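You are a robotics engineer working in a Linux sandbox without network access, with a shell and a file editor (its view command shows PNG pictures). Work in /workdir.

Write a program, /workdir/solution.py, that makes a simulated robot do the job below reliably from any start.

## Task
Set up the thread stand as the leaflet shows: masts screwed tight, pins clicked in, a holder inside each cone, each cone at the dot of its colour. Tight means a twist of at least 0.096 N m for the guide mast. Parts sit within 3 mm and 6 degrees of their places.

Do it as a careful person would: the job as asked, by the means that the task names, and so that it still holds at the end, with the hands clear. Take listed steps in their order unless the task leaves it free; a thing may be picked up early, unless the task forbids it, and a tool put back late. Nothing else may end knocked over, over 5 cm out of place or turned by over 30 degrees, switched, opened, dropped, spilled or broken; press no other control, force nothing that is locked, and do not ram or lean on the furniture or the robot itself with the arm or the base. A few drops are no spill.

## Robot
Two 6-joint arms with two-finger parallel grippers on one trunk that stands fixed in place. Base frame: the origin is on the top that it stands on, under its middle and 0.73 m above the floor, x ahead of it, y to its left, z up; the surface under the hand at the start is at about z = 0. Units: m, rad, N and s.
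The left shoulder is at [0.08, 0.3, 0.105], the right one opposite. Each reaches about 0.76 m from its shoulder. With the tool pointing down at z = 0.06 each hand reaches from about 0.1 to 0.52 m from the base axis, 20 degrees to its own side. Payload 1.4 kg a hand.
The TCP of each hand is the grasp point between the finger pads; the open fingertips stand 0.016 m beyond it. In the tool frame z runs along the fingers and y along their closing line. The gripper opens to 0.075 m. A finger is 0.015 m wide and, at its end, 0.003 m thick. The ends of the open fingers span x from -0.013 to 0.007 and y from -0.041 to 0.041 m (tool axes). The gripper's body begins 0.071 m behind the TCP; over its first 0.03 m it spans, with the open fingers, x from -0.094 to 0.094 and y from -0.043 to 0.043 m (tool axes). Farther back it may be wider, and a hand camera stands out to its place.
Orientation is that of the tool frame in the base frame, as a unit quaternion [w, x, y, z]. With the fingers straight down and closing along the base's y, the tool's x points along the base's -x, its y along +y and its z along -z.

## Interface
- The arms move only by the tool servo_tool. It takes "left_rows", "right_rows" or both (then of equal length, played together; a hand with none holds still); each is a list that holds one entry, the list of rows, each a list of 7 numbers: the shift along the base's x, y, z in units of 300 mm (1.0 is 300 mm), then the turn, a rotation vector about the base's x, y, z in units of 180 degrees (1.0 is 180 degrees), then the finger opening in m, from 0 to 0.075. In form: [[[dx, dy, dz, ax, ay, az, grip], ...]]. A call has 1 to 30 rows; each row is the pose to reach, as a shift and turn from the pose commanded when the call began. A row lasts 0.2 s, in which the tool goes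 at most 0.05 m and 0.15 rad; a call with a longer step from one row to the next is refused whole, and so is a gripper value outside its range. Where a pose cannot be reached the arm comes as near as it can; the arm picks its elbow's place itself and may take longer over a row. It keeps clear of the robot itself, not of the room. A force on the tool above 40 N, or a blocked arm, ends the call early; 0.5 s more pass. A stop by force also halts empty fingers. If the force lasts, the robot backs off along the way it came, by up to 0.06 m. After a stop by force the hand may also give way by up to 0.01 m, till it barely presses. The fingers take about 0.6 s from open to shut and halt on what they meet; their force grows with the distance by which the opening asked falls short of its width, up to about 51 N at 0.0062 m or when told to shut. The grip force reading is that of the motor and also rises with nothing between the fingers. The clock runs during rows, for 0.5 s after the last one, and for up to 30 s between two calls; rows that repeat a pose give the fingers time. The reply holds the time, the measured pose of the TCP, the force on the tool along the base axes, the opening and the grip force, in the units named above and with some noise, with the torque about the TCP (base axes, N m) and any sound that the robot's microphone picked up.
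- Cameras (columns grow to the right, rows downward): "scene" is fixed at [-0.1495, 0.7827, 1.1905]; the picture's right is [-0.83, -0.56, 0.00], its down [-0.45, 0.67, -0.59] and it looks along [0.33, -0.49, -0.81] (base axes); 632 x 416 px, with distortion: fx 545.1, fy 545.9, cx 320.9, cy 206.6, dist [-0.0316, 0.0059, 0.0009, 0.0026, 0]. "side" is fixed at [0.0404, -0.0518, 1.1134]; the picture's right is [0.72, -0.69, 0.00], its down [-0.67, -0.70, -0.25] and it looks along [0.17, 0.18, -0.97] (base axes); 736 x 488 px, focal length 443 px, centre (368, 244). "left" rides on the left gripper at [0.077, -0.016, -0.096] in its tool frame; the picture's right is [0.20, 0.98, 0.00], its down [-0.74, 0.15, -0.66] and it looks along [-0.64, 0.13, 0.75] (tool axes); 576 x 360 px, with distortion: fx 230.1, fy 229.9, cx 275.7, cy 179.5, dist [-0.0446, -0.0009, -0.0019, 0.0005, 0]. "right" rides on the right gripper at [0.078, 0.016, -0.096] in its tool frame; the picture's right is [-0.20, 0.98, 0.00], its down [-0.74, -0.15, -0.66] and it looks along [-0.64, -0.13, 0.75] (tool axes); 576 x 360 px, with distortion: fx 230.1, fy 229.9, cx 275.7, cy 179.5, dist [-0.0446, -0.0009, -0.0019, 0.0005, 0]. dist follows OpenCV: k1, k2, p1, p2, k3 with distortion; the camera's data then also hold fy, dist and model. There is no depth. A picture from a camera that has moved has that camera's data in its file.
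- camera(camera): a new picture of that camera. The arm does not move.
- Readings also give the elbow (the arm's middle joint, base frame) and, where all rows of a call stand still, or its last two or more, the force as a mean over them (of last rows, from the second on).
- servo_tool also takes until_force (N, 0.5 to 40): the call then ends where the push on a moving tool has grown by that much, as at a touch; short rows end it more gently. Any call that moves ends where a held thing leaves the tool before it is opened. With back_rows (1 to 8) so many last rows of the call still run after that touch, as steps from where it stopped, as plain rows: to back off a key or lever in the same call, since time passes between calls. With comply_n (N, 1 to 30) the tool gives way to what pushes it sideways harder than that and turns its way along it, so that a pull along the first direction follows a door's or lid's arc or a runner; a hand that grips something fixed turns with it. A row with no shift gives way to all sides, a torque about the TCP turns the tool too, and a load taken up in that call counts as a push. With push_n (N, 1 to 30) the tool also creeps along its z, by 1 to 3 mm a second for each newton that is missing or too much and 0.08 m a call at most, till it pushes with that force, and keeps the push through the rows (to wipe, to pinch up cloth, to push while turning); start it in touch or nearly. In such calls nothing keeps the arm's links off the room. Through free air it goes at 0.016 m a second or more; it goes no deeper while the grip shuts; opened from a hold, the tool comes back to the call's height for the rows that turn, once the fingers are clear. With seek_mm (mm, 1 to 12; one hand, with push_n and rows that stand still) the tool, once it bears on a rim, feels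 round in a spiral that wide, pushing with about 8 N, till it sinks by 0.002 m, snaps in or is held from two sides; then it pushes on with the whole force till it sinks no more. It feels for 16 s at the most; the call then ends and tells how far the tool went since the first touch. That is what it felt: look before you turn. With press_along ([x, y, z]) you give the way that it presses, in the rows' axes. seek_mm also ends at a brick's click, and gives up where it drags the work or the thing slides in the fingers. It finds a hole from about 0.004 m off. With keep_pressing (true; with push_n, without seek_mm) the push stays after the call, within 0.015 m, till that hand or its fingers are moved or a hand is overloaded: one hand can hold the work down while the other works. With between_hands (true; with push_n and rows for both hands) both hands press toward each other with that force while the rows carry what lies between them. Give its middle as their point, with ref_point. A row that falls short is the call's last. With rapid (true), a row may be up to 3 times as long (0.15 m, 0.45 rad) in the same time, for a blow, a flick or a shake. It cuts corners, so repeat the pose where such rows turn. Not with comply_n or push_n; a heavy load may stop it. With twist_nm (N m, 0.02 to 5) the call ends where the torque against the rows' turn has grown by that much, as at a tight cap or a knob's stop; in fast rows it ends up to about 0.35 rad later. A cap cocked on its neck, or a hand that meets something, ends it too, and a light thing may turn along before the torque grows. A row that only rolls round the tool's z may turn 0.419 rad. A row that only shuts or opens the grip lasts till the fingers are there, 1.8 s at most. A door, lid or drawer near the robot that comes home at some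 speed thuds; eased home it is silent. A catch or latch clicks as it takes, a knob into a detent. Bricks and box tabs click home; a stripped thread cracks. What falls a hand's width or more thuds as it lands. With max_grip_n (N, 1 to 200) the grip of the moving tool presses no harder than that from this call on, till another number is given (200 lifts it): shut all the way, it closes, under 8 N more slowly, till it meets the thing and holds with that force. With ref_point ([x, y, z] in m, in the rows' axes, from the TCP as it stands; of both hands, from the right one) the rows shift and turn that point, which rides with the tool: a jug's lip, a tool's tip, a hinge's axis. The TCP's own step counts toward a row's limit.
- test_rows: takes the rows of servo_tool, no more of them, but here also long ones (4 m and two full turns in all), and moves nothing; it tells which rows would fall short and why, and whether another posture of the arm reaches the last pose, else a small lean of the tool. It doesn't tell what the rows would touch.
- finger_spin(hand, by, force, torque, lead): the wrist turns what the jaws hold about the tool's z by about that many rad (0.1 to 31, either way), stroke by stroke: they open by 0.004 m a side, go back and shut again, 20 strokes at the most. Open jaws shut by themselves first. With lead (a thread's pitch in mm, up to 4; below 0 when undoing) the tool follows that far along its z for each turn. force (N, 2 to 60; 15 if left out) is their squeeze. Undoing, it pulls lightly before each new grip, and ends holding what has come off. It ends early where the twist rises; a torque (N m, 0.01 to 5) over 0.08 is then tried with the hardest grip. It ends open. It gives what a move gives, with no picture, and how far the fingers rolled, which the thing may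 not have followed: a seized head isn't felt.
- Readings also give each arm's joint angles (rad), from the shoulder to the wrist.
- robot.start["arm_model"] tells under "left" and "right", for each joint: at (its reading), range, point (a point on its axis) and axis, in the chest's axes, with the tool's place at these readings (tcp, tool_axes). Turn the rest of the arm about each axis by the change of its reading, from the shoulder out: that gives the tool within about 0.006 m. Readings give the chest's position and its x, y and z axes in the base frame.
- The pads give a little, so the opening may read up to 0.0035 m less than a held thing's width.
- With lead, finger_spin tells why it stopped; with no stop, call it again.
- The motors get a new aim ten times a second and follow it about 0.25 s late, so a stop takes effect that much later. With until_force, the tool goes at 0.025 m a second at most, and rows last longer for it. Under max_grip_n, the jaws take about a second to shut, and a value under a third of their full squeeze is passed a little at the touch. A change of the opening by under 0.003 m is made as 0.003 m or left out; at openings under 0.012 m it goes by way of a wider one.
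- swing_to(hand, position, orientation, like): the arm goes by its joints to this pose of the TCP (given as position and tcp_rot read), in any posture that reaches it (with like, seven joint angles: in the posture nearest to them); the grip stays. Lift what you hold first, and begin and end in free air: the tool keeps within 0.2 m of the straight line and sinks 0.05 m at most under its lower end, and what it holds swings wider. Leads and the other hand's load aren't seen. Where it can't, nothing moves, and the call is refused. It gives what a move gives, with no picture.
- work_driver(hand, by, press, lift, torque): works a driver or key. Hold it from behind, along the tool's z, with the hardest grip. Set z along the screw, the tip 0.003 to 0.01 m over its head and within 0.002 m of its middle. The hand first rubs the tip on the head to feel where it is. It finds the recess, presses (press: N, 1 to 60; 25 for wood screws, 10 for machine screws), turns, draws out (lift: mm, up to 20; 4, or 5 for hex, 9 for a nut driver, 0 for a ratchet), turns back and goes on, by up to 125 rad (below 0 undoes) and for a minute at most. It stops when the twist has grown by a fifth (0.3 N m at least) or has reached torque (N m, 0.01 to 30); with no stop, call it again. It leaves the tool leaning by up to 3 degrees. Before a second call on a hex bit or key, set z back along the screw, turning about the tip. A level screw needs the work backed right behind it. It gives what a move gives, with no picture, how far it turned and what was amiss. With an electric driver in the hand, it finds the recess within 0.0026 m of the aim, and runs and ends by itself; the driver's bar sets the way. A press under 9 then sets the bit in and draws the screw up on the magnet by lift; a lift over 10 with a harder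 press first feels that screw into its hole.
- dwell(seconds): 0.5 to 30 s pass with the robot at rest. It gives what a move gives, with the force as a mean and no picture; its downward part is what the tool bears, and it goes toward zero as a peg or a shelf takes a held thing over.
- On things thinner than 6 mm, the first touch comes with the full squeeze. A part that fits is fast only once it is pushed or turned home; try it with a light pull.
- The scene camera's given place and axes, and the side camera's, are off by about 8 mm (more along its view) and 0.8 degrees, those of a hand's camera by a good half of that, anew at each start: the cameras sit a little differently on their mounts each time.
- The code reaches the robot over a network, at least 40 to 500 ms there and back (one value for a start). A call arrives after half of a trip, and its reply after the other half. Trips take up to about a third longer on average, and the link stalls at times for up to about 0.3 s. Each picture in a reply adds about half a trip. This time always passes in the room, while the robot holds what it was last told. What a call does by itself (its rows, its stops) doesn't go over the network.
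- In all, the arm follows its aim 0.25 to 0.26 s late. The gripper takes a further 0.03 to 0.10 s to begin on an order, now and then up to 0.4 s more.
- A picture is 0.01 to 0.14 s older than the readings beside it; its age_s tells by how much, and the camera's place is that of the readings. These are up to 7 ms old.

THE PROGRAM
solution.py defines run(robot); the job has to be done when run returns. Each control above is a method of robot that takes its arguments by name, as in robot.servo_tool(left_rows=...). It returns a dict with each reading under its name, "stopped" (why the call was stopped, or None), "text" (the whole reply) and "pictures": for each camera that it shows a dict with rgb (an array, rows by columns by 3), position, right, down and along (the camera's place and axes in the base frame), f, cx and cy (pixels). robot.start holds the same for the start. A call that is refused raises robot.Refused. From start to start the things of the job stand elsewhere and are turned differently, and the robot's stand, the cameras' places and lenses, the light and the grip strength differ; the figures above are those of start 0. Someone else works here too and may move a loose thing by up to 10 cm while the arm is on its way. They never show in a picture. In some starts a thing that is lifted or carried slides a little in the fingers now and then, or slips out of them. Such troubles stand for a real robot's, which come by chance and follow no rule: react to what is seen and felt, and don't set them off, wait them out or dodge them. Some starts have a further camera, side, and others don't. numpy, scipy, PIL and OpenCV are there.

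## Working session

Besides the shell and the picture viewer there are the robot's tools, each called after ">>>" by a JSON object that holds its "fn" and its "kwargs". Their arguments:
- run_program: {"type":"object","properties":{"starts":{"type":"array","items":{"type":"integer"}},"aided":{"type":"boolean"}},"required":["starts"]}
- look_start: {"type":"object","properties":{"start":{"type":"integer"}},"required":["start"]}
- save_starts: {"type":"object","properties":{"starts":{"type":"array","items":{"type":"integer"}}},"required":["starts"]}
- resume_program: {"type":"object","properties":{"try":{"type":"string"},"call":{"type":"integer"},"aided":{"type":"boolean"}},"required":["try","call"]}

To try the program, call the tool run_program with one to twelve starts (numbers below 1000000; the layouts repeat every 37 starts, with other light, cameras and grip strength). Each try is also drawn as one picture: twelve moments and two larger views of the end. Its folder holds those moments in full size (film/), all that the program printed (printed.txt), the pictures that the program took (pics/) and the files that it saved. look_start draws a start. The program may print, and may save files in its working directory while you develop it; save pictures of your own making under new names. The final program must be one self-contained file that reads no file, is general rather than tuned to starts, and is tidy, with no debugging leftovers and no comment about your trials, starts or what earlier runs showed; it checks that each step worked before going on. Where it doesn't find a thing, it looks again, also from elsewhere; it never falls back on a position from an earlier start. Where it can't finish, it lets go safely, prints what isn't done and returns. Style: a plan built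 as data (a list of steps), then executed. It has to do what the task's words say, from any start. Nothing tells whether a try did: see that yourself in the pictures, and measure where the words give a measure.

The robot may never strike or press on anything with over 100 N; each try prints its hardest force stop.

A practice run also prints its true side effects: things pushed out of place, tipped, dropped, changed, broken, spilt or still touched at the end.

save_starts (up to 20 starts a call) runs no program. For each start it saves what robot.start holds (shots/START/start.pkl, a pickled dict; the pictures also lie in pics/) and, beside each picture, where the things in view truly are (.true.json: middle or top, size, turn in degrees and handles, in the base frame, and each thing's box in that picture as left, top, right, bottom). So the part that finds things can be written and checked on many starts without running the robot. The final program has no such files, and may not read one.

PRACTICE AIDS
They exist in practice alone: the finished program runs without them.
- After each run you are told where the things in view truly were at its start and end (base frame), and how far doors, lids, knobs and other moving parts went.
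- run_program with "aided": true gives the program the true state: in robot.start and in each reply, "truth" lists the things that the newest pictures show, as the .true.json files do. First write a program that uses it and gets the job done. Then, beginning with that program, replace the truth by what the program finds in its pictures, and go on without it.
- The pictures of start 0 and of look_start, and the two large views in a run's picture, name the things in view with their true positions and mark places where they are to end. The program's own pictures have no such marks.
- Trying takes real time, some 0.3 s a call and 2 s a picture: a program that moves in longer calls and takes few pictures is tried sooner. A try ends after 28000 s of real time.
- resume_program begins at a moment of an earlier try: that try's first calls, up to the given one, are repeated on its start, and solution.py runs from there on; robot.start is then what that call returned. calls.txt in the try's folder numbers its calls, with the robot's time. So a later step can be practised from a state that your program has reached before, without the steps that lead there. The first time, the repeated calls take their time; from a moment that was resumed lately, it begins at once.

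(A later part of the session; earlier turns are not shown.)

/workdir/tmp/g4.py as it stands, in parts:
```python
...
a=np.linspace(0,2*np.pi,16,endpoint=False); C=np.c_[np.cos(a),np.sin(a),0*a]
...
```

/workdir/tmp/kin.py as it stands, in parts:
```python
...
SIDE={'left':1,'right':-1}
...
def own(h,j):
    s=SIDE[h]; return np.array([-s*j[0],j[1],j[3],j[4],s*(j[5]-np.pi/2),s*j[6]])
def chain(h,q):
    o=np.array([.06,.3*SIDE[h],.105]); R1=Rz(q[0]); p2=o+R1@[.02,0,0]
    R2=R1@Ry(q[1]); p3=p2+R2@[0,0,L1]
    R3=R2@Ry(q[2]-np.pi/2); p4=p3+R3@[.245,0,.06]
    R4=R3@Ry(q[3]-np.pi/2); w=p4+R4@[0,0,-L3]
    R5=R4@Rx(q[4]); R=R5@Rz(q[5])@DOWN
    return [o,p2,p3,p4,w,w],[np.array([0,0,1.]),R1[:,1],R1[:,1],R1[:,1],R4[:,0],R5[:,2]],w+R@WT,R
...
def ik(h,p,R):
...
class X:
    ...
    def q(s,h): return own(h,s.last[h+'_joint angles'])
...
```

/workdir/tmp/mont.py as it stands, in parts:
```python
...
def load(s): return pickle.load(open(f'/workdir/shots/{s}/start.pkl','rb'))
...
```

```bash
cd /workdir
cat > tmp/fr.py <<'E'
import sys; sys.path.insert(0,'tmp')
from kin import *
np.set_printoptions(precision=1,suppress=True,linewidth=200)
def grav(h,q):
    P,A,p,R=chain(h,q); hand=P[4]+R@[0,0,.07]
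    ms=[(1,(P[1]+P[2])/2,1.2),(2,(P[2]+P[3])/2,1.0),(3,(P[3]+P[4])/2,.45),(4,P[4],.4),(5,hand,.7)]
    return np.array([sum(A[i]@np.cross(c-P[i],[0,0,-9.81*m]) for j,c,m in ms if j>=i) for i in range(6)])
for run in ['004_start12','004_start49','004_start13']:
    M=pickle.load(open(f'runs/{run}/moves.pkl','rb'))
    for h in SIDE:
        A=[(own(h,r[h+'_joint angles']),ik(h,*c),r) for hh,c,r in M if hh==h]; q=np.array([a[0] for a in A]); e=np.array([a[1]-a[0] for a in A]); dq=np.diff(q,axis=0); e=e[1:]; T=np.array([grav(h,a) for a in q[1:]])
        big=np.abs(dq).max(1)>.03; print(run,h)
        for nm,sel,th in(('big',big,.03),('small',~big,.0015)):
            if sel.sum()<20: continue
            print('  ',nm,end=' ')
            for j in range(6):
                k=sel&(np.abs(dq[:,j])>th)
                if k.sum()<4: continue
                X=np.c_[np.ones(k.sum()),np.sign(dq[k,j])]; c=np.linalg.lstsq(X,e[k,j],rcond=None)[0]; print(f'j{j}: {c[0]*1e3:.1f}±{c[1]*1e3:.1f} sd{(e[k,j]-X@c).std()*1e3:.1f}'+(f' jump{np.median(abs(dq[k,j]))*1e3:.0f}' if nm=='small' else ''),end=' | ')
            print()
        tau=[]
        for qq,qc,r in A:
            P,Ax,p,R=chain(h,qq); tau.append([a@(np.cross(p-c,r[h+'_ft_force'])+r[h+'_moment']) for a,c in zip(Ax,P)])
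        tau=np.array(tau)[1:]; print('   kp',[f'{np.polyfit(e[:,j],tau[:,j],1)[0]:.1f}/{np.corrcoef(e[:,j],tau[:,j])[0,1]:.2f}' for j in range(6)])
E
python3 tmp/fr.py
```

```text
004_start12 left
   big j0: 0.4±7.3 sd5.7 | j1: 0.8±12.1 sd7.5 | j2: -1.0±11.7 sd9.5 | j3: 2.9±11.6 sd12.5 | j4: -0.5±13.2 sd3.6 | j5: -0.6±16.7 sd5.3 | 
   kp ['-24.1/-0.66', '2.8/0.06', '-76.2/-0.86', '14.4/0.26', '-0.2/-0.01', '-5.1/-0.60']
004_start12 right
   big j0: -0.7±2.3 sd3.8 | j1: -1.1±15.5 sd6.9 | j2: -3.2±12.0 sd12.6 | j3: 1.1±13.5 sd6.3 | j4: -0.1±10.8 sd2.8 | j5: -0.3±13.7 sd4.7 | 
   small j0: -1.9±1.8 sd3.3 jump2 | j1: 0.8±7.3 sd10.4 jump2 | j2: -2.2±10.9 sd6.3 jump4 | j3: 0.4±4.9 sd4.5 jump2 | j5: 2.5±7.6 sd5.7 jump2 | 
   kp ['-35.1/-0.60', '22.4/0.41', '-79.9/-0.73', '34.2/0.31', '-6.3/-0.28', '-5.4/-0.49']
004_start49 left
   big j0: -1.9±6.0 sd2.8 | j1: 0.5±11.2 sd4.6 | j2: -2.0±14.9 sd6.7 | j3: -2.4±12.0 sd6.9 | j4: 0.7±13.2 sd2.4 | j5: 3.2±14.9 sd3.9 | 
   kp ['-32.8/-0.73', '5.5/0.11', '-70.4/-0.83', '32.3/0.50', '-2.1/-0.14', '-5.5/-0.63']
004_start49 right
   big j0: -1.5±4.2 sd3.5 | j1: 0.6±16.8 sd6.1 | j2: 0.3±13.9 sd6.9 | j3: -1.3±13.0 sd4.5 | j4: 2.6±10.9 sd3.1 | j5: 0.4±15.7 sd6.1 | 
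   small j0: -1.3±2.4 sd3.7 jump2 | j1: 1.0±11.4 sd8.6 jump2 | j2: -0.2±14.1 sd2.3 jump5 | j3: -0.8±5.1 sd6.3 jump2 | j5: 0.3±5.9 sd6.3 jump2 | 
   kp ['-39.2/-0.67', '29.7/0.56', '-99.2/-0.88', '55.2/0.46', '-5.9/-0.25', '-6.7/-0.65']
004_start13 left
   big j0: 1.9±4.0 sd3.7 | j1: -0.6±12.7 sd5.2 | j2: -2.3±16.2 sd5.5 | j3: -0.9±12.7 sd5.9 | j4: 0.8±10.7 sd2.4 | j5: -0.9±13.7 sd5.5 | 
   kp ['-24.5/-0.45', '12.7/0.30', '-69.7/-0.84', '20.7/0.35', '-8.7/-0.47', '-2.3/-0.35']
004_start13 right
   big j0: 1.1±0.8 sd3.7 | j1: -0.4±15.3 sd6.7 | j2: -4.3±15.1 sd6.3 | j3: 0.4±14.7 sd5.2 | j4: -1.7±12.8 sd1.3 | j5: 0.7±16.1 sd5.3 | 
   small j0: -0.5±2.9 sd2.8 jump2 | j1: 2.6±13.0 sd10.3 jump2 | j2: -1.9±11.4 sd5.6 jump6 | j3: -0.0±8.5 sd5.6 jump3 | 
   kp ['-44.3/-0.59', '29.6/0.53', '-101.2/-0.84', '70.8/0.60', '0.3/0.02', '-4.6/-0.46']
```

```bash
cd /workdir
python3 - <<'E'
import pickle, cv2, numpy as np
L=pickle.load(open('runs/005_start12/log.pkl','rb'))
rows=[]
for ids in ((5,7,9),(20,22,24)):
    row=[]
    for i in ids:
        im=L[i]['pictures'][L[i]['cam']]['rgb'][:,:,::-1]; x0,x1={0:(180,370),1:(215,325),2:(235,305)}[ids.index(i)]
        c=(255*(im[125:215,x0:x1]/255)**.6).astype(np.uint8); c=cv2.resize(c,None,fx=4,fy=4,interpolation=cv2.INTER_CUBIC); row.append(c); print(L[i]['read'][L[i]['cam']+'_grip_width'],end=' ')
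    rows.append(np.hstack(row))
cv2.imwrite('tmp/m.png',np.vstack(rows))
E
```

```text
0.0749 0.0299 0.0 0.0749 0.0299 0.0 
```

View /workdir/tmp/m.png

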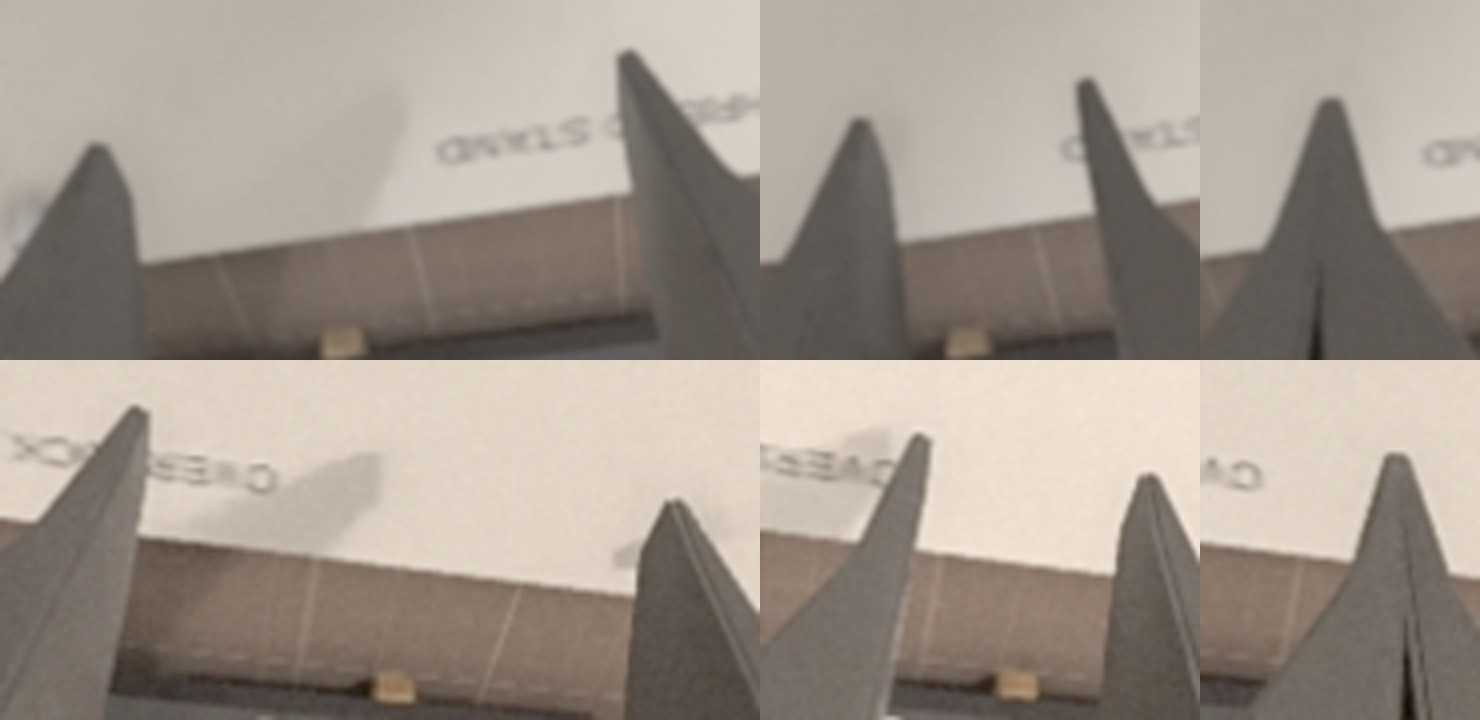

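```bash
cd /workdir; ls; ls tmp runs; cat tmp/kin.py
```

```text
pics
runs
shots
solution.py
start0
tmp
runs:
003_start12
004_start12
004_start13
004_start49
005_start12

tmp:
cal.pkl
cal0.py
cal1.py
cal2.py
cal3.py
cal4.py
exp_head.py
fr.py
g1.py
g2.py
g3.py
g4.py
kin.py
m.png
m1.png
mont.py
ortho.py
p5
s0_scene.png
s0_side.png
view.py
import numpy as np, pickle, time, cv2
from scipy.spatial.transform import Rotation as Rot
DOWN=np.array([[-1,0,0],[0,1,0],[0,0,-1.]])
def q2R(q): return Rot.from_quat([q[1],q[2],q[3],q[0]]).as_matrix()
def Rz(a): c,s=np.cos(a),np.sin(a); return np.array([[c,-s,0],[s,c,0],[0,0,1.]])
def Ry(a): c,s=np.cos(a),np.sin(a); return np.array([[c,0,s],[0,1,0],[-s,0,c]])
def Rx(a): c,s=np.cos(a),np.sin(a); return np.array([[1,0,0],[0,c,-s],[0,s,c]])
rad=np.radians
def rv(R): return Rot.from_matrix(R).as_rotvec()
def ex(v): return Rot.from_rotvec(v).as_matrix()
SIDE={'left':1,'right':-1}
L1=0.264; L2=np.hypot(.245,.06); A2=np.arctan2(.06,.245); L3=0.074; WT=np.array([0.044,0,0.1662])
# q = yaw, shoulder, elbow, pitch, tilt, roll  (own convention, same for both arms)
LO=np.array([-2.5,-1.53,0.035,-1.536,-1.53,-2.059]); HI=np.array([2.5,2.05,3.05,1.536,1.53,2.059])
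def own(h,j):
    s=SIDE[h]; return np.array([-s*j[0],j[1],j[3],j[4],s*(j[5]-np.pi/2),s*j[6]])
def chain(h,q):
    o=np.array([.06,.3*SIDE[h],.105]); R1=Rz(q[0]); p2=o+R1@[.02,0,0]
    R2=R1@Ry(q[1]); p3=p2+R2@[0,0,L1]
    R3=R2@Ry(q[2]-np.pi/2); p4=p3+R3@[.245,0,.06]
    R4=R3@Ry(q[3]-np.pi/2); w=p4+R4@[0,0,-L3]
    R5=R4@Rx(q[4]); R=R5@Rz(q[5])@DOWN
    return [o,p2,p3,p4,w,w],[np.array([0,0,1.]),R1[:,1],R1[:,1],R1[:,1],R4[:,0],R5[:,2]],w+R@WT,R
def fk(h,q): return chain(h,q)[2:]
def ik(h,p,R):
    w=np.array(p)-R@WT-[.06,.3*SIDE[h],.105]; q0=np.arctan2(w[1],w[0])
    M=Rz(-q0)@R@DOWN
    q4=-np.arcsin(np.clip(M[1,2],-1,1)); t=np.arctan2(M[0,2],M[2,2]); q5=np.arctan2(M[1,0],M[1,1])
    x=np.hypot(w[0],w[1])-.02+L3*np.sin(t); z=w[2]+L3*np.cos(t); d=np.hypot(x,z)
    c=(d*d-L1*L1-L2*L2)/(2*L1*L2)
    if abs(c)>1: return None
    e=np.arccos(c); q1=np.arctan2(x,z)-np.arctan2(L2*np.sin(e),L1+L2*np.cos(e)); q2=e+A2
    return np.array([q0,q1,q2,t+np.pi-q1-q2,q4,q5])
def margin(q): return -9 if q is None else float(np.minimum(q-LO,HI-q).min())
def tool(h,p,lean=0,yaw=0):
    """tool leaning outward (deg) in the arm's plane, yaw relative to radial"""
    a=np.arctan2(p[1]-.3*SIDE[h],p[0]-.06)
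    return Rz(a)@Ry(-rad(lean))@Rz(rad(yaw))@DOWN
class X:
    def __init__(s,robot):
        s.r=robot; s.last=robot.start; s.g={h:robot.start[h+'_grip_width'] for h in SIDE}; s.log=[]; s.moves=[]
        s.cmd={h:s.pose(h) for h in SIDE}
    def pose(s,h): return np.array(s.last[h+'_position']),q2R(s.last[h+'_tcp_rot'])
    def q(s,h): return own(h,s.last[h+'_joint angles'])
    def rows(s,h,poses,g=None,**kw):
        if g is not None: s.g[h]=g
        for i in range(0,len(poses),30):
            p0,R0=s.cmd[h]; part=poses[i:i+30]
            rows=[[float(v) for v in (*((p-p0)/.3),*(rv(R@R0.T)/np.pi),s.g[h])] for p,R in part]
            s.last=s.r.servo_tool(**{h+'_rows':[rows]},**kw); s.cmd[h]=part[-1]
            s.moves.append((h,s.cmd[h],{k:v for k,v in s.last.items() if k not in('pictures',)}))
            if s.last['stopped'] or 'out of reach' in s.last['text']:
                print('!!',s.last['stopped'],[l for l in s.last['text'].split('\n') if 'reach' in l]); s.cmd[h]=s.pose(h); break
        return s.last
    def goq(s,h,q,g=None,hold=0,**kw):
        q0=ik(h,*s.cmd[h]); n=1
        while True:
            P=[fk(h,q0+(q-q0)*k/n) for k in range(n+1)]
            if all(np.linalg.norm(a[0]-b[0])<.04 and np.linalg.norm(rv(a[1]@b[1].T))<.13 for a,b in zip(P,P[1:])): break
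            n+=1
        return s.rows(h,P[1:]+[P[-1]]*hold,g,**kw)
    def go(s,h,p,R,g=None,**kw):
        q=ik(h,p,R)
        if margin(q)<0.0: print('skip',h,p,q); return None
        return s.goq(h,q,g,**kw)
    def line(s,h,p,R,g=None,step=.03,hold=0,**kw):
        p0,R0=s.cmd[h]; d=np.array(p)-p0; v=rv(R@R0.T); n=int(max(1,np.ceil(np.linalg.norm(d)/step),np.ceil(np.linalg.norm(v)/.12)))
        P=[(p0+d*k/n,ex(v*k/n)@R0) for k in range(1,n+1)]
        return s.rows(h,P+[P[-1]]*hold,g,**kw)
    def pic(s,c,tag=''):
        r=s.r.camera(camera=c); r['tag']=tag; r['cam']=c; r['read']={k:v for k,v in s.last.items() if k not in('pictures','truth')}; r['cmd']=dict(s.cmd); s.log.append(r); return r
    def save(s): pickle.dump(s.log,open('log.pkl','wb')); pickle.dump(s.moves,open('moves.pkl','wb'))
```

View /workdir/start0/pics/000_scene.png

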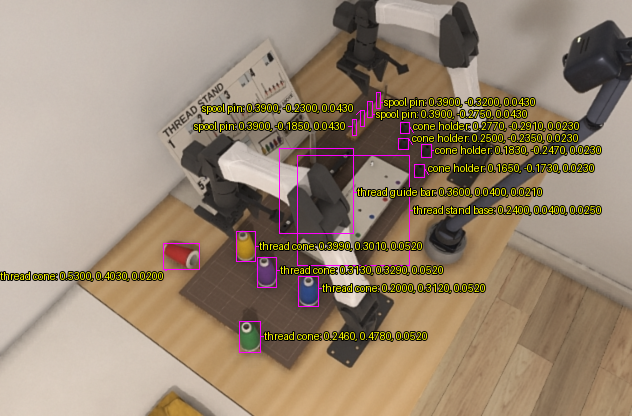

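View /workdir/start0/pics/000_side.png

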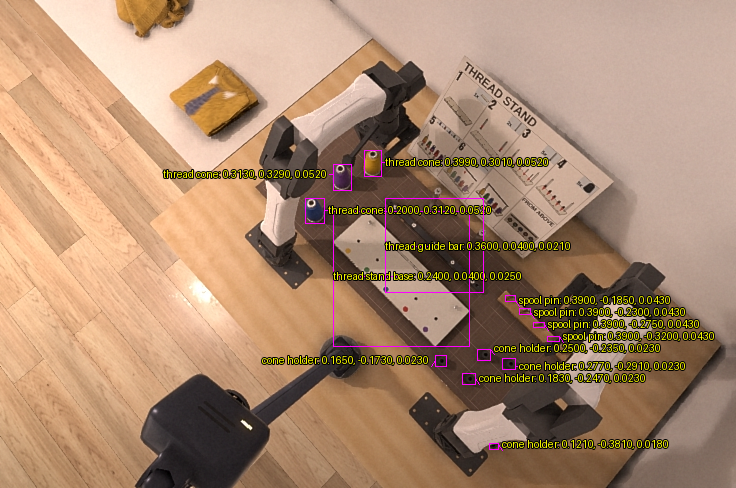

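```bash
cd /workdir; cat tmp/cal0.py; cat tmp/cal1.py; cat tmp/g4.py; cat tmp/cal4.py; cat tmp/view.py
```

```text
import sys; sys.path.insert(0,'/workdir/tmp')
from kin import *
from scipy.optimize import least_squares
np.set_printoptions(precision=4,suppress=True,linewidth=200)
def K_of(p): return np.array([[p['f'],0,p['cx']],[0,p.get('fy',p['f']),p['cy']],[0,0,1.]]),np.array(p.get('dist',[0]*5),float)
def Rc_of(p):
    u,_,v=np.linalg.svd(np.array([p['right'],p['down'],p['along']]).T); return u@v
def proj(p,P,c=None,R=None):
    c=p['position'] if c is None else c; R=Rc_of(p) if R is None else R
    K,d=K_of(p); u=(np.atleast_2d(P)-c)@R
    return cv2.projectPoints(u,np.zeros(3),np.zeros(3),K,d)[0][:,0]
def rays(p,uv,R=None):
    R=Rc_of(p) if R is None else R
    K,d=K_of(p); n=cv2.undistortPoints(np.array(uv,float).reshape(-1,1,2),K,d)[:,0]
    return np.c_[n,np.ones(len(n))]@R.T
def onz(p,uv,z,c=None,R=None):
    c=p['position'] if c is None else c; r=rays(p,uv,R); return c+r*((z-c[2])/r[:,2])[:,None]
def blobs(rgb):
    g=rgb.min(2).astype(np.float32); bg=cv2.morphologyEx(g,cv2.MORPH_CLOSE,cv2.getStructuringElement(cv2.MORPH_ELLIPSE,(41,41)))
    m=((g<bg*.62)&(bg>90)).astype(np.uint8); n,lab,st,ce=cv2.connectedComponentsWithStats(m); out=[]
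    for i in range(1,n):
        x,y,w,h,a=st[i]
        if a<10 or a>1500 or x==0 or y==0 or x+w>=rgb.shape[1] or y+h>=rgb.shape[0]: continue
        ys,xs=np.nonzero(lab[y:y+h,x:x+w]==i); C=np.cov(xs,ys)+np.eye(2)/12; e=np.linalg.eigvalsh(C)
        if a/(4*np.pi*np.sqrt(e.prod()))<.9 or e[1]/e[0]>9: continue
        out.append((*ce[i],a,*np.median(rgb[y+ys,x+xs],0)))
    return np.array(out).reshape(-1,6)
if __name__=='__main__':
    L=pickle.load(open('runs/004_start12/log.pkl','rb'))
    for r in L[3:6]+L[30:32]:
        p=r['pictures'][r['cam']]; B=blobs(p['rgb']); P=onz(p,B[:,:2],.029)
        print(np.c_[P[:,:2]*1000,B[:,2:]].round(0)[np.argsort(P[:,0])])
from cal0 import *
from scipy.ndimage import map_coordinates
G=dict(sp=.068,dx=-.047,hx=-.012,top=.029,rd=.007,rh=.0042)
def feats(G): return np.array([[x,k*G['sp'],G['top']] for x in(G['dx'],G['hx']) for k in range(-2,3)])
def edgefind(g,uv,n,L=3.,sign=0):
    """subpixel edge along normal n. sign=+1: brighter along +n"""
    s=np.arange(-L,L+.01,.25); pts=uv[:,None]+s[None,:,None]*n[:,None]
    v=map_coordinates(g,[pts[...,1],pts[...,0]],order=1,mode='nearest')
    d=v[:,4:]-v[:,:-4]; d=d*sign if sign else np.abs(d); s2=s[2:-2]
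    k=d.argmax(1); m=d.max(1); w=np.clip(d-.5*m[:,None],0,None)*(np.abs(s2[None]-s2[k][:,None])<2)
    return (w*s2).sum(1)/np.maximum(w.sum(1),1e-6),m
def model_edges(G,b):
    P=[];T=[];ID=[]
    a=np.linspace(0,2*np.pi,16,endpoint=False)
    for i,f in enumerate(feats(G)):
        r=G['rd'] if i<5 else G['rh']
        P.append(f+r*np.c_[np.cos(a),np.sin(a),0*a]); T.append(-np.c_[np.cos(a),np.sin(a),0*a]); ID+=[i]*16
    for j,(c,t,n,hl) in enumerate([([.06,0],[0,1],[1,0],.175),([-.06,0],[0,1],[-1,0],.175),([0,.18],[1,0],[0,1],.055),([0,-.18],[1,0],[0,-1],.055)]):
        s=np.arange(-hl,hl+1e-6,.005); P.append(np.c_[c[0]+s*t[0],c[1]+s*t[1],0*s+G['top']]); T.append(np.tile([*n,0],(len(s),1))); ID+=[10+j]*len(s)
    return np.vstack(P)+[b[0],b[1],0],np.vstack(T),np.array(ID)   # T: toward dark side
def fingermask(L,h):
    ims=np.array([r['pictures'][h]['rgb'].mean(2) for r in L if r['cam']==h])
    m=(np.percentile(ims,90,axis=0)<105).astype(np.uint8); m[:100]=0
    return cv2.dilate(m,np.ones((11,11),np.uint8))
def initpose(p,b,G):
    B=blobs(p['rgb']); F=feats(G)+[b[0],b[1],0]; P=onz(p,B[:,:2],.029)
    col=B[:,3:].max(1)-B[:,3:].min(1)
    D=np.linalg.norm(P[:,None]-F[None],axis=2); D[col<30,:5]=9; D[col>=30,5:]=9
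    ok=D.min(1)<.032; i=D.argmin(1)[ok]; uv=B[ok,:2]
    c0,R0=p['position'],Rc_of(p)
    s=least_squares(lambda x:np.r_[(proj(p,F[i],c0+x[:3],ex(x[3:])@R0)-uv).ravel(),x[:3]*10,x[3:]*3],np.zeros(6),loss='soft_l1')
    return c0+s.x[:3],ex(s.x[3:])@R0
def measure(p,c,R,G,b,mask,L=3.):
    g=cv2.GaussianBlur(p['rgb'].min(2).astype(np.float32),(0,0),.6)
    P,T,ID=model_edges(G,b); uv=proj(p,P,c,R); tt=np.cross(T,[0,0,1.])
    t=proj(p,P+1e-4*tt,c,R)-uv; n=np.c_[-t[:,1],t[:,0]]; n/=np.linalg.norm(n,axis=1)[:,None]
    n*=np.sign(((proj(p,P+1e-4*T,c,R)-uv)*n).sum(1))[:,None]
    z=((P-c)@R); ok=(z[:,2]>.02)&(np.abs(z[:,0]/z[:,2])<1.5)&(np.abs(z[:,1]/z[:,2])<1)&(uv>4).all(1)&(uv<[571,355]).all(1)
    ok[ok]&=mask[uv[ok,1].astype(int),uv[ok,0].astype(int)]==0
    ok&=(ID<10)|(((c-P)*T).sum(1)<0)
    o,m=edgefind(g,uv,n,L,-1); ok&=m>12
    return np.nonzero(ok)[0],(uv+o[:,None]*n)[ok],n[ok]
def refine(p,c,R,G,b,mask):
    P=model_edges(G,b)[0]
    for L in (6,4,3):
        i,uv,n=measure(p,c,R,G,b,mask,L)
        s=least_squares(lambda x:((proj(p,P[i],c+x[:3],ex(x[3:])@R)-uv)*n).sum(1),np.zeros(6),loss='cauchy',f_scale=.7 if L<5 else 2,x_scale=[.001]*3+[.005]*3)
        c,R=c+s.x[:3],ex(s.x[3:])@R
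    return c,R,(i,uv,n),s
if __name__=='__main__':
    L=pickle.load(open('runs/004_start12/log.pkl','rb')); b=[.29,.04]; masks={h:fingermask(L,h) for h in SIDE}
    V=[(r['pictures'][r['cam']],masks[r['cam']]) for r in L]; PO=[initpose(p,b,G) for p,m in V]
    keys=['sp','dx','hx','rd','rh']
    for it in range(14):
        M=[refine(p,*po,G,b,m) for (p,m),po in zip(V,PO)]; PO=[m[:2] for m in M]
        H=np.zeros((5,5)); gq=np.zeros(5); rr=[]
        for (p,_),(c,R,(i,uv,n),s) in zip(V,M):
            f=lambda G2,x=np.zeros(6):((proj(p,model_edges(G2,b)[0][i],c+x[:3],ex(x[3:])@R)-uv)*n).sum(1)
            r0=f(G); Jg=np.array([(f({**G,k:G[k]+1e-5})-r0)/1e-5 for k in keys]).T; Jp=np.array([(f(G,e*1e-5)-r0)/1e-5 for e in np.eye(6)]).T
            w=1/np.sqrt(1+(r0/(2 if it<7 else .7))**2); Jg*=w[:,None]; Jp*=w[:,None]; Jg-=Jp@np.linalg.lstsq(Jp,Jg,rcond=None)[0]
            H+=Jg.T@Jg; gq+=Jg.T@(r0*w); rr.append(np.median(np.abs(r0)))
        for k,d in zip(keys,-np.linalg.solve(H,gq)): G[k]+=d
        if it%3==1: print({k:round(v*1000,2) for k,v in G.items()},np.round(np.percentile(rr,[50,90,100]),2))
import warnings; warnings.filterwarnings('ignore')
from cal1 import *
D=pickle.load(open('tmp/cal.pkl','rb'))
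G=dict(sp=.068,dx=-.049,hx=-.012,rd=.00665,rh=.00407,dz=0.,ez=0.,ex=.06,ex2=.06,ey=.18,mz=-.017,gx=-.09,gy=0.025,gsx=.05,gsy=.05,bx=.12,bz=-.002,br=.004,mt=0.)
a=np.linspace(0,2*np.pi,16,endpoint=False); C=np.c_[np.cos(a),np.sin(a),0*a]
def model(G):
    P=[];T=[];K=[]
    for x,z,r,sg,kk in((G['dx'],G['dz'],G['rd'],-1,0),(G['hx'],0,G['rh'],-1,0),(G['bx'],G['bz'],G['br'],1,3)):
        for k in range(-2,3): P.append([x,k*G['sp'],z]+r*C); T.append(sg*C); K+=[kk]*16
    for c,t,n,hl in [([G['ex'],0],[0,1],[1,0],.175),([-G['ex2'],0],[0,1],[-1,0],.175),([0,G['ey']],[1,0],[0,1],.055),([0,-G['ey']],[1,0],[0,-1],.055)]:
        s=np.arange(-hl,hl+1e-6,.005); P.append(np.c_[c[0]+s*t[0],c[1]+s*t[1],0*s+G['ez']]); T.append(np.tile([*n,0],(len(s),1))); K+=[1]*len(s)
    for i in range(7):
        s=np.arange(-.4,.4,.01)+.002; P.append(np.c_[0*s+G['gx']+i*G['gsx'],s,0*s+G['mz']+G['mt']*(i*.05-.09)]); T.append(np.tile([1,0,0],(len(s),1))); K+=[2]*len(s)
    for i in range(-9,9):
        s=np.arange(-.085,.21,.01); P.append(np.c_[s,0*s+G['gy']+i*G['gsy'],G['mz']+G['mt']*s]); T.append(np.tile([0,1,0],(len(s),1))); K+=[2]*len(s)
    return np.vstack(P),np.vstack(T),np.array(K)
def meas(p,c,R,mask,L):
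    g=cv2.GaussianBlur(p['rgb'].min(2).astype(np.float32),(0,0),.6); lg=np.log(p['rgb'].astype(np.float32).mean(2)+2)
    P,T,K=model(G); uv=proj(p,P,c,R); t=proj(p,P+1e-4*np.cross(T,[0,0,1.]),c,R)-uv; t/=np.linalg.norm(t,axis=1)[:,None]; n=np.c_[-t[:,1],t[:,0]]
    n*=np.sign(((proj(p,P+1e-4*T,c,R)-uv)*n).sum(1))[:,None]
    z=((P-c)@R); ok=(z[:,2]>.02)&(np.abs(z[:,0]/z[:,2])<1.5)&(np.abs(z[:,1]/z[:,2])<1)&(uv>6).all(1)&(uv<[569,353]).all(1)
    ok[ok]&=mask[uv[ok,1].astype(int),uv[ok,0].astype(int)]==0
    ok&=(K!=1)|(((c-P)*T).sum(1)<0)
    o,m=edgefind(g,uv,n,3,-1); good=m>12
    s=np.arange(-L-2,L+2.01,.25); pts=uv[:,None,None]+s[None,:,None,None]*n[:,None,None]+np.arange(-3,4,1.5)[None,None,:,None]*t[:,None,None]
    v=map_coordinates(lg,[pts[...,1],pts[...,0]],order=1,mode='nearest').mean(2); d=v[:,8:-8]-np.maximum(v[:,16:],v[:,:-16]); d2=v[:,8:-8]-(v[:,16:]+v[:,:-16])/2; s2=s[8:-8]
    k=d.argmax(1); m2=d.max(1); w=np.clip(d2-.5*m2[:,None],0,None)*(np.abs(s2[None]-s2[k][:,None])<1.5); o2=(w*s2).sum(1)/(w.sum(1)+1e-9)
    Q=c+(P-c)*((0-c[2])/(P[:,2]-c[2]))[:,None]; hid=((abs(Q[:,0])<.064)&(abs(Q[:,1])<.184))|((abs(P[:,0])<.064)&(abs(P[:,1])<.184))
    o=np.where(K==2,o2,o); ok&=np.where(K==2,(m2>.04)&(m2<.4)&~hid&(v.max(1)<np.log(150))&(np.linalg.norm(P-c,axis=1)<.35),good)
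    return np.nonzero(ok)[0],(uv+o[:,None]*n)[ok],n[ok]
V=[]
for run,b in(('004_start12',[.29,.04,.029]),('004_start13',[.29,.09,.029])):
    L=pickle.load(open(f'runs/{run}/log.pkl','rb')); m={h:fingermask(L,h) for h in SIDE}
    V+=[[r['pictures'][r['cam']],o['c']-b,o['R'],m[r['cam']]] for r,o in zip(L,D[run]) if o['res']<.15 and o['sd'][4]<.0009][::2]
def solve(keys,L,its,fs):
  for it in range(its):
    H=0;gq=0;rr=[];KK=[]; P0,_,K=model(G); dP=[model({**G,k:G[k]+1e-5})[0] for k in keys]
    for v in V:
        p,c,R,m=v; i,uv,n=meas(p,c,R,m,L); f=lambda P,x=np.zeros(6):((proj(p,P[i],c+x[:3],ex(x[3:])@R)-uv)*n).sum(1)
        r0=f(P0); Jg=np.array([(f(P)-r0)/1e-5 for P in dP]).T; Jp=np.array([(f(P0,e*1e-5)-r0)/1e-5 for e in np.eye(6)]).T
        w=1/np.sqrt(1+(r0/fs)**2)*np.where(K[i]==2,.5,1); Jg*=w[:,None]; Jp*=w[:,None]; A=np.linalg.lstsq(Jp,np.c_[Jg,r0*w],rcond=None)[0]; Jg-=Jp@A[:,:-1]
        H+=Jg.T@Jg; gq+=Jg.T@(r0*w); rr.append(r0); KK.append(K[i]); v.append(A)
    d=-np.linalg.solve(H,gq)
    for k,e in zip(keys,d): G[k]+=e
    for v in V: A=v.pop(); x=-(A[:,-1]+A[:,:-1]@d); v[1]=v[1]+x[:3]; v[2]=ex(x[3:])@v[2]
  rr=np.concatenate(rr);KK=np.concatenate(KK)
  print({k:round(float(v)*1000,2) for k,v in G.items()},[(int((KK==k).sum()),round(float(np.median(abs(rr[KK==k]))),2)) for k in range(4)])
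G.update(mt=.018,mz=-.0165,gsy=.0503,gy=.0245,gsx=.0505)
solve(['mz','gx','gy','gsx','gsy','bx','bz','br','mt'],5,6,1.5)
solve(['dx','hx','rd','rh','dz','ez','ex','ey','mz','gx','gy','gsx','gsy','bx','bz','br','mt'],3,8,.6)
G['mt']=0
solve(['dx','hx','rd','rh','dz','ez','ex','ey','mz','gx','gy','gsx','gsy','bx','bz','br'],3,12,.6)
from cal0 import *
D=pickle.load(open('tmp/cal.pkl','rb'))
def grav(h,q):
    P,A,p,R=chain(h,q); hand=P[4]+R@[0,0,.07]
    ms=[(1,(P[1]+P[2])/2,1.2),(2,(P[2]+P[3])/2,1.0),(3,(P[3]+P[4])/2,.45),(4,P[4],.4),(5,hand,.7)]
    return np.array([sum(A[i]@np.cross(c-P[i],[0,0,-9.81*m]) for j,c,m in ms if j>=i) for i in range(6)])
def sk(v): return np.array([[0,-v[2],v[1]],[v[2],0,-v[0]],[-v[1],v[0],0]])
def design(h,o):
    P,A,p,R=chain(h,o['q']); tw=lambda a,c:np.r_[np.cross(a,p-c),a]; J=np.array([tw(a,c) for a,c in zip(A,P)]).T
    e=ik(h,*o['cmd'])-o['q']; t=grav(h,o['q']); d={}
    d['off']=(J,.02); d['flex']=(J*t,[.005,.005,.005,.02,.02,.02]); d['sgn']=(J*np.clip(e/.003,-1,1),.003); d['lin']=(J*e,.3)
    d['cam']=(np.array([np.r_[a,0,0,0] for a in R.T]+[tw(a,o['c0']) for a in R.T]).T,[.005]*3+[.01]*3)
    d['basep']=(np.eye(6)[:,:3],.004); d['baser']=(np.array([tw(a,P[0]) for a in np.eye(3)[:2]]).T,.01)
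    d['len']=(np.array([np.r_[(P[i+1]-P[i])/np.linalg.norm(P[i+1]-P[i]),0,0,0] for i in range(4)]).T,.002)
    d['lat']=(np.r_[A[1],0,0,0][:,None],.003)
    d['scale']=(J*(o['q']-[0,.2,1.5,1.2,0,0]),.01); d['sq']=(J*(o['q']-[0,.2,1.5,1.2,0,0])**2,.005)
    X=[]
    for i in range(1,6):
        n=np.cross(A[i],P[min(i+1,4)]-P[i] if i<4 else A[9-i]); n/=np.linalg.norm(n); X+=[tw(n,P[i]),tw(np.cross(n,A[i]),P[i])]
    d['axes']=(np.array(X).T,.005)
    er=rv(o['R']@o['R0'].T); y=np.r_[o['c']-[0,0,.002]-o['c0']+np.cross(er,p-o['c0']),er]
    return d,y
S={(run,h):[design(h,o) for o in A if o['h']==h and o['res']<.2 and o['sd'][4]<.0012] for run,A in D.items() for h in SIDE}
W=np.array([1/.0005]*3+[1/.002]*3)
def loo(use,show=()):
    E=[]
    for key,V in S.items():
        sg=np.concatenate([np.broadcast_to(V[0][0][k][1],V[0][0][k][0].shape[1]) for k in use])
        X=np.array([np.hstack([d[k][0] for k in use])*sg*W[:,None] for d,y in V]); Y=np.array([y*W for d,y in V])
        H=np.einsum('nij,nik->jk',X,X)+np.eye(len(sg)); g=np.einsum('nij,ni->j',X,Y)
        for x,y in zip(X,Y): E.append((y-x@np.linalg.solve(H-x.T@x,g-x.T@y))/W)
        if show:
            th=np.linalg.solve(H,g)*sg; i=0; print(' ',key,end=' ')
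            for k in use:
                n=V[0][0][k][0].shape[1]
                if k in show: print(k,(th[i:i+n]*1000).round(1),end=' ')
                i+=n
            print()
    E=np.array(E); print(use[2:],(E[:,:3].std(0)*1000).round(2),np.degrees(E[:,3:].std(0)).round(2))
b=['off','cam','basep','baser']
for u in ([],['flex'],['flex','sgn'],['flex','lin'],['sgn'],['sgn','len'],['sgn','scale'],['flex','sgn','len'],['flex','sgn','scale'],['flex','sgn','scale','len'],['flex','sgn','scale','sq'],['flex','sgn','scale','axes'],['flex','sgn','lin','scale','len','axes','sq','lat']): loo(b+u)
loo(b+['flex','sgn','scale','len'],['sgn','scale','basep','baser'])
import sys, cv2, numpy as np, glob
# usage: view.py out cols scale files...
out=sys.argv[1]; cols=int(sys.argv[2]); sc=float(sys.argv[3]); ims=[]
for f in sys.argv[4:]:
    im=cv2.imread(f); im=cv2.resize(im,None,fx=sc,fy=sc,interpolation=cv2.INTER_CUBIC)
    cv2.putText(im,f.split('/')[-1][:-4],(5,18),0,0.6,(0,0,255),2); ims.append(im)
h=max(i.shape[0] for i in ims); w=max(i.shape[1] for i in ims)
ims=[cv2.copyMakeBorder(i,0,h-i.shape[0],0,w-i.shape[1],0) for i in ims]
while len(ims)%cols: ims.append(np.zeros_like(ims[0]))
cv2.imwrite(out,np.vstack([np.hstack(ims[i:i+cols]) for i in range(0,len(ims),cols)]))
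```

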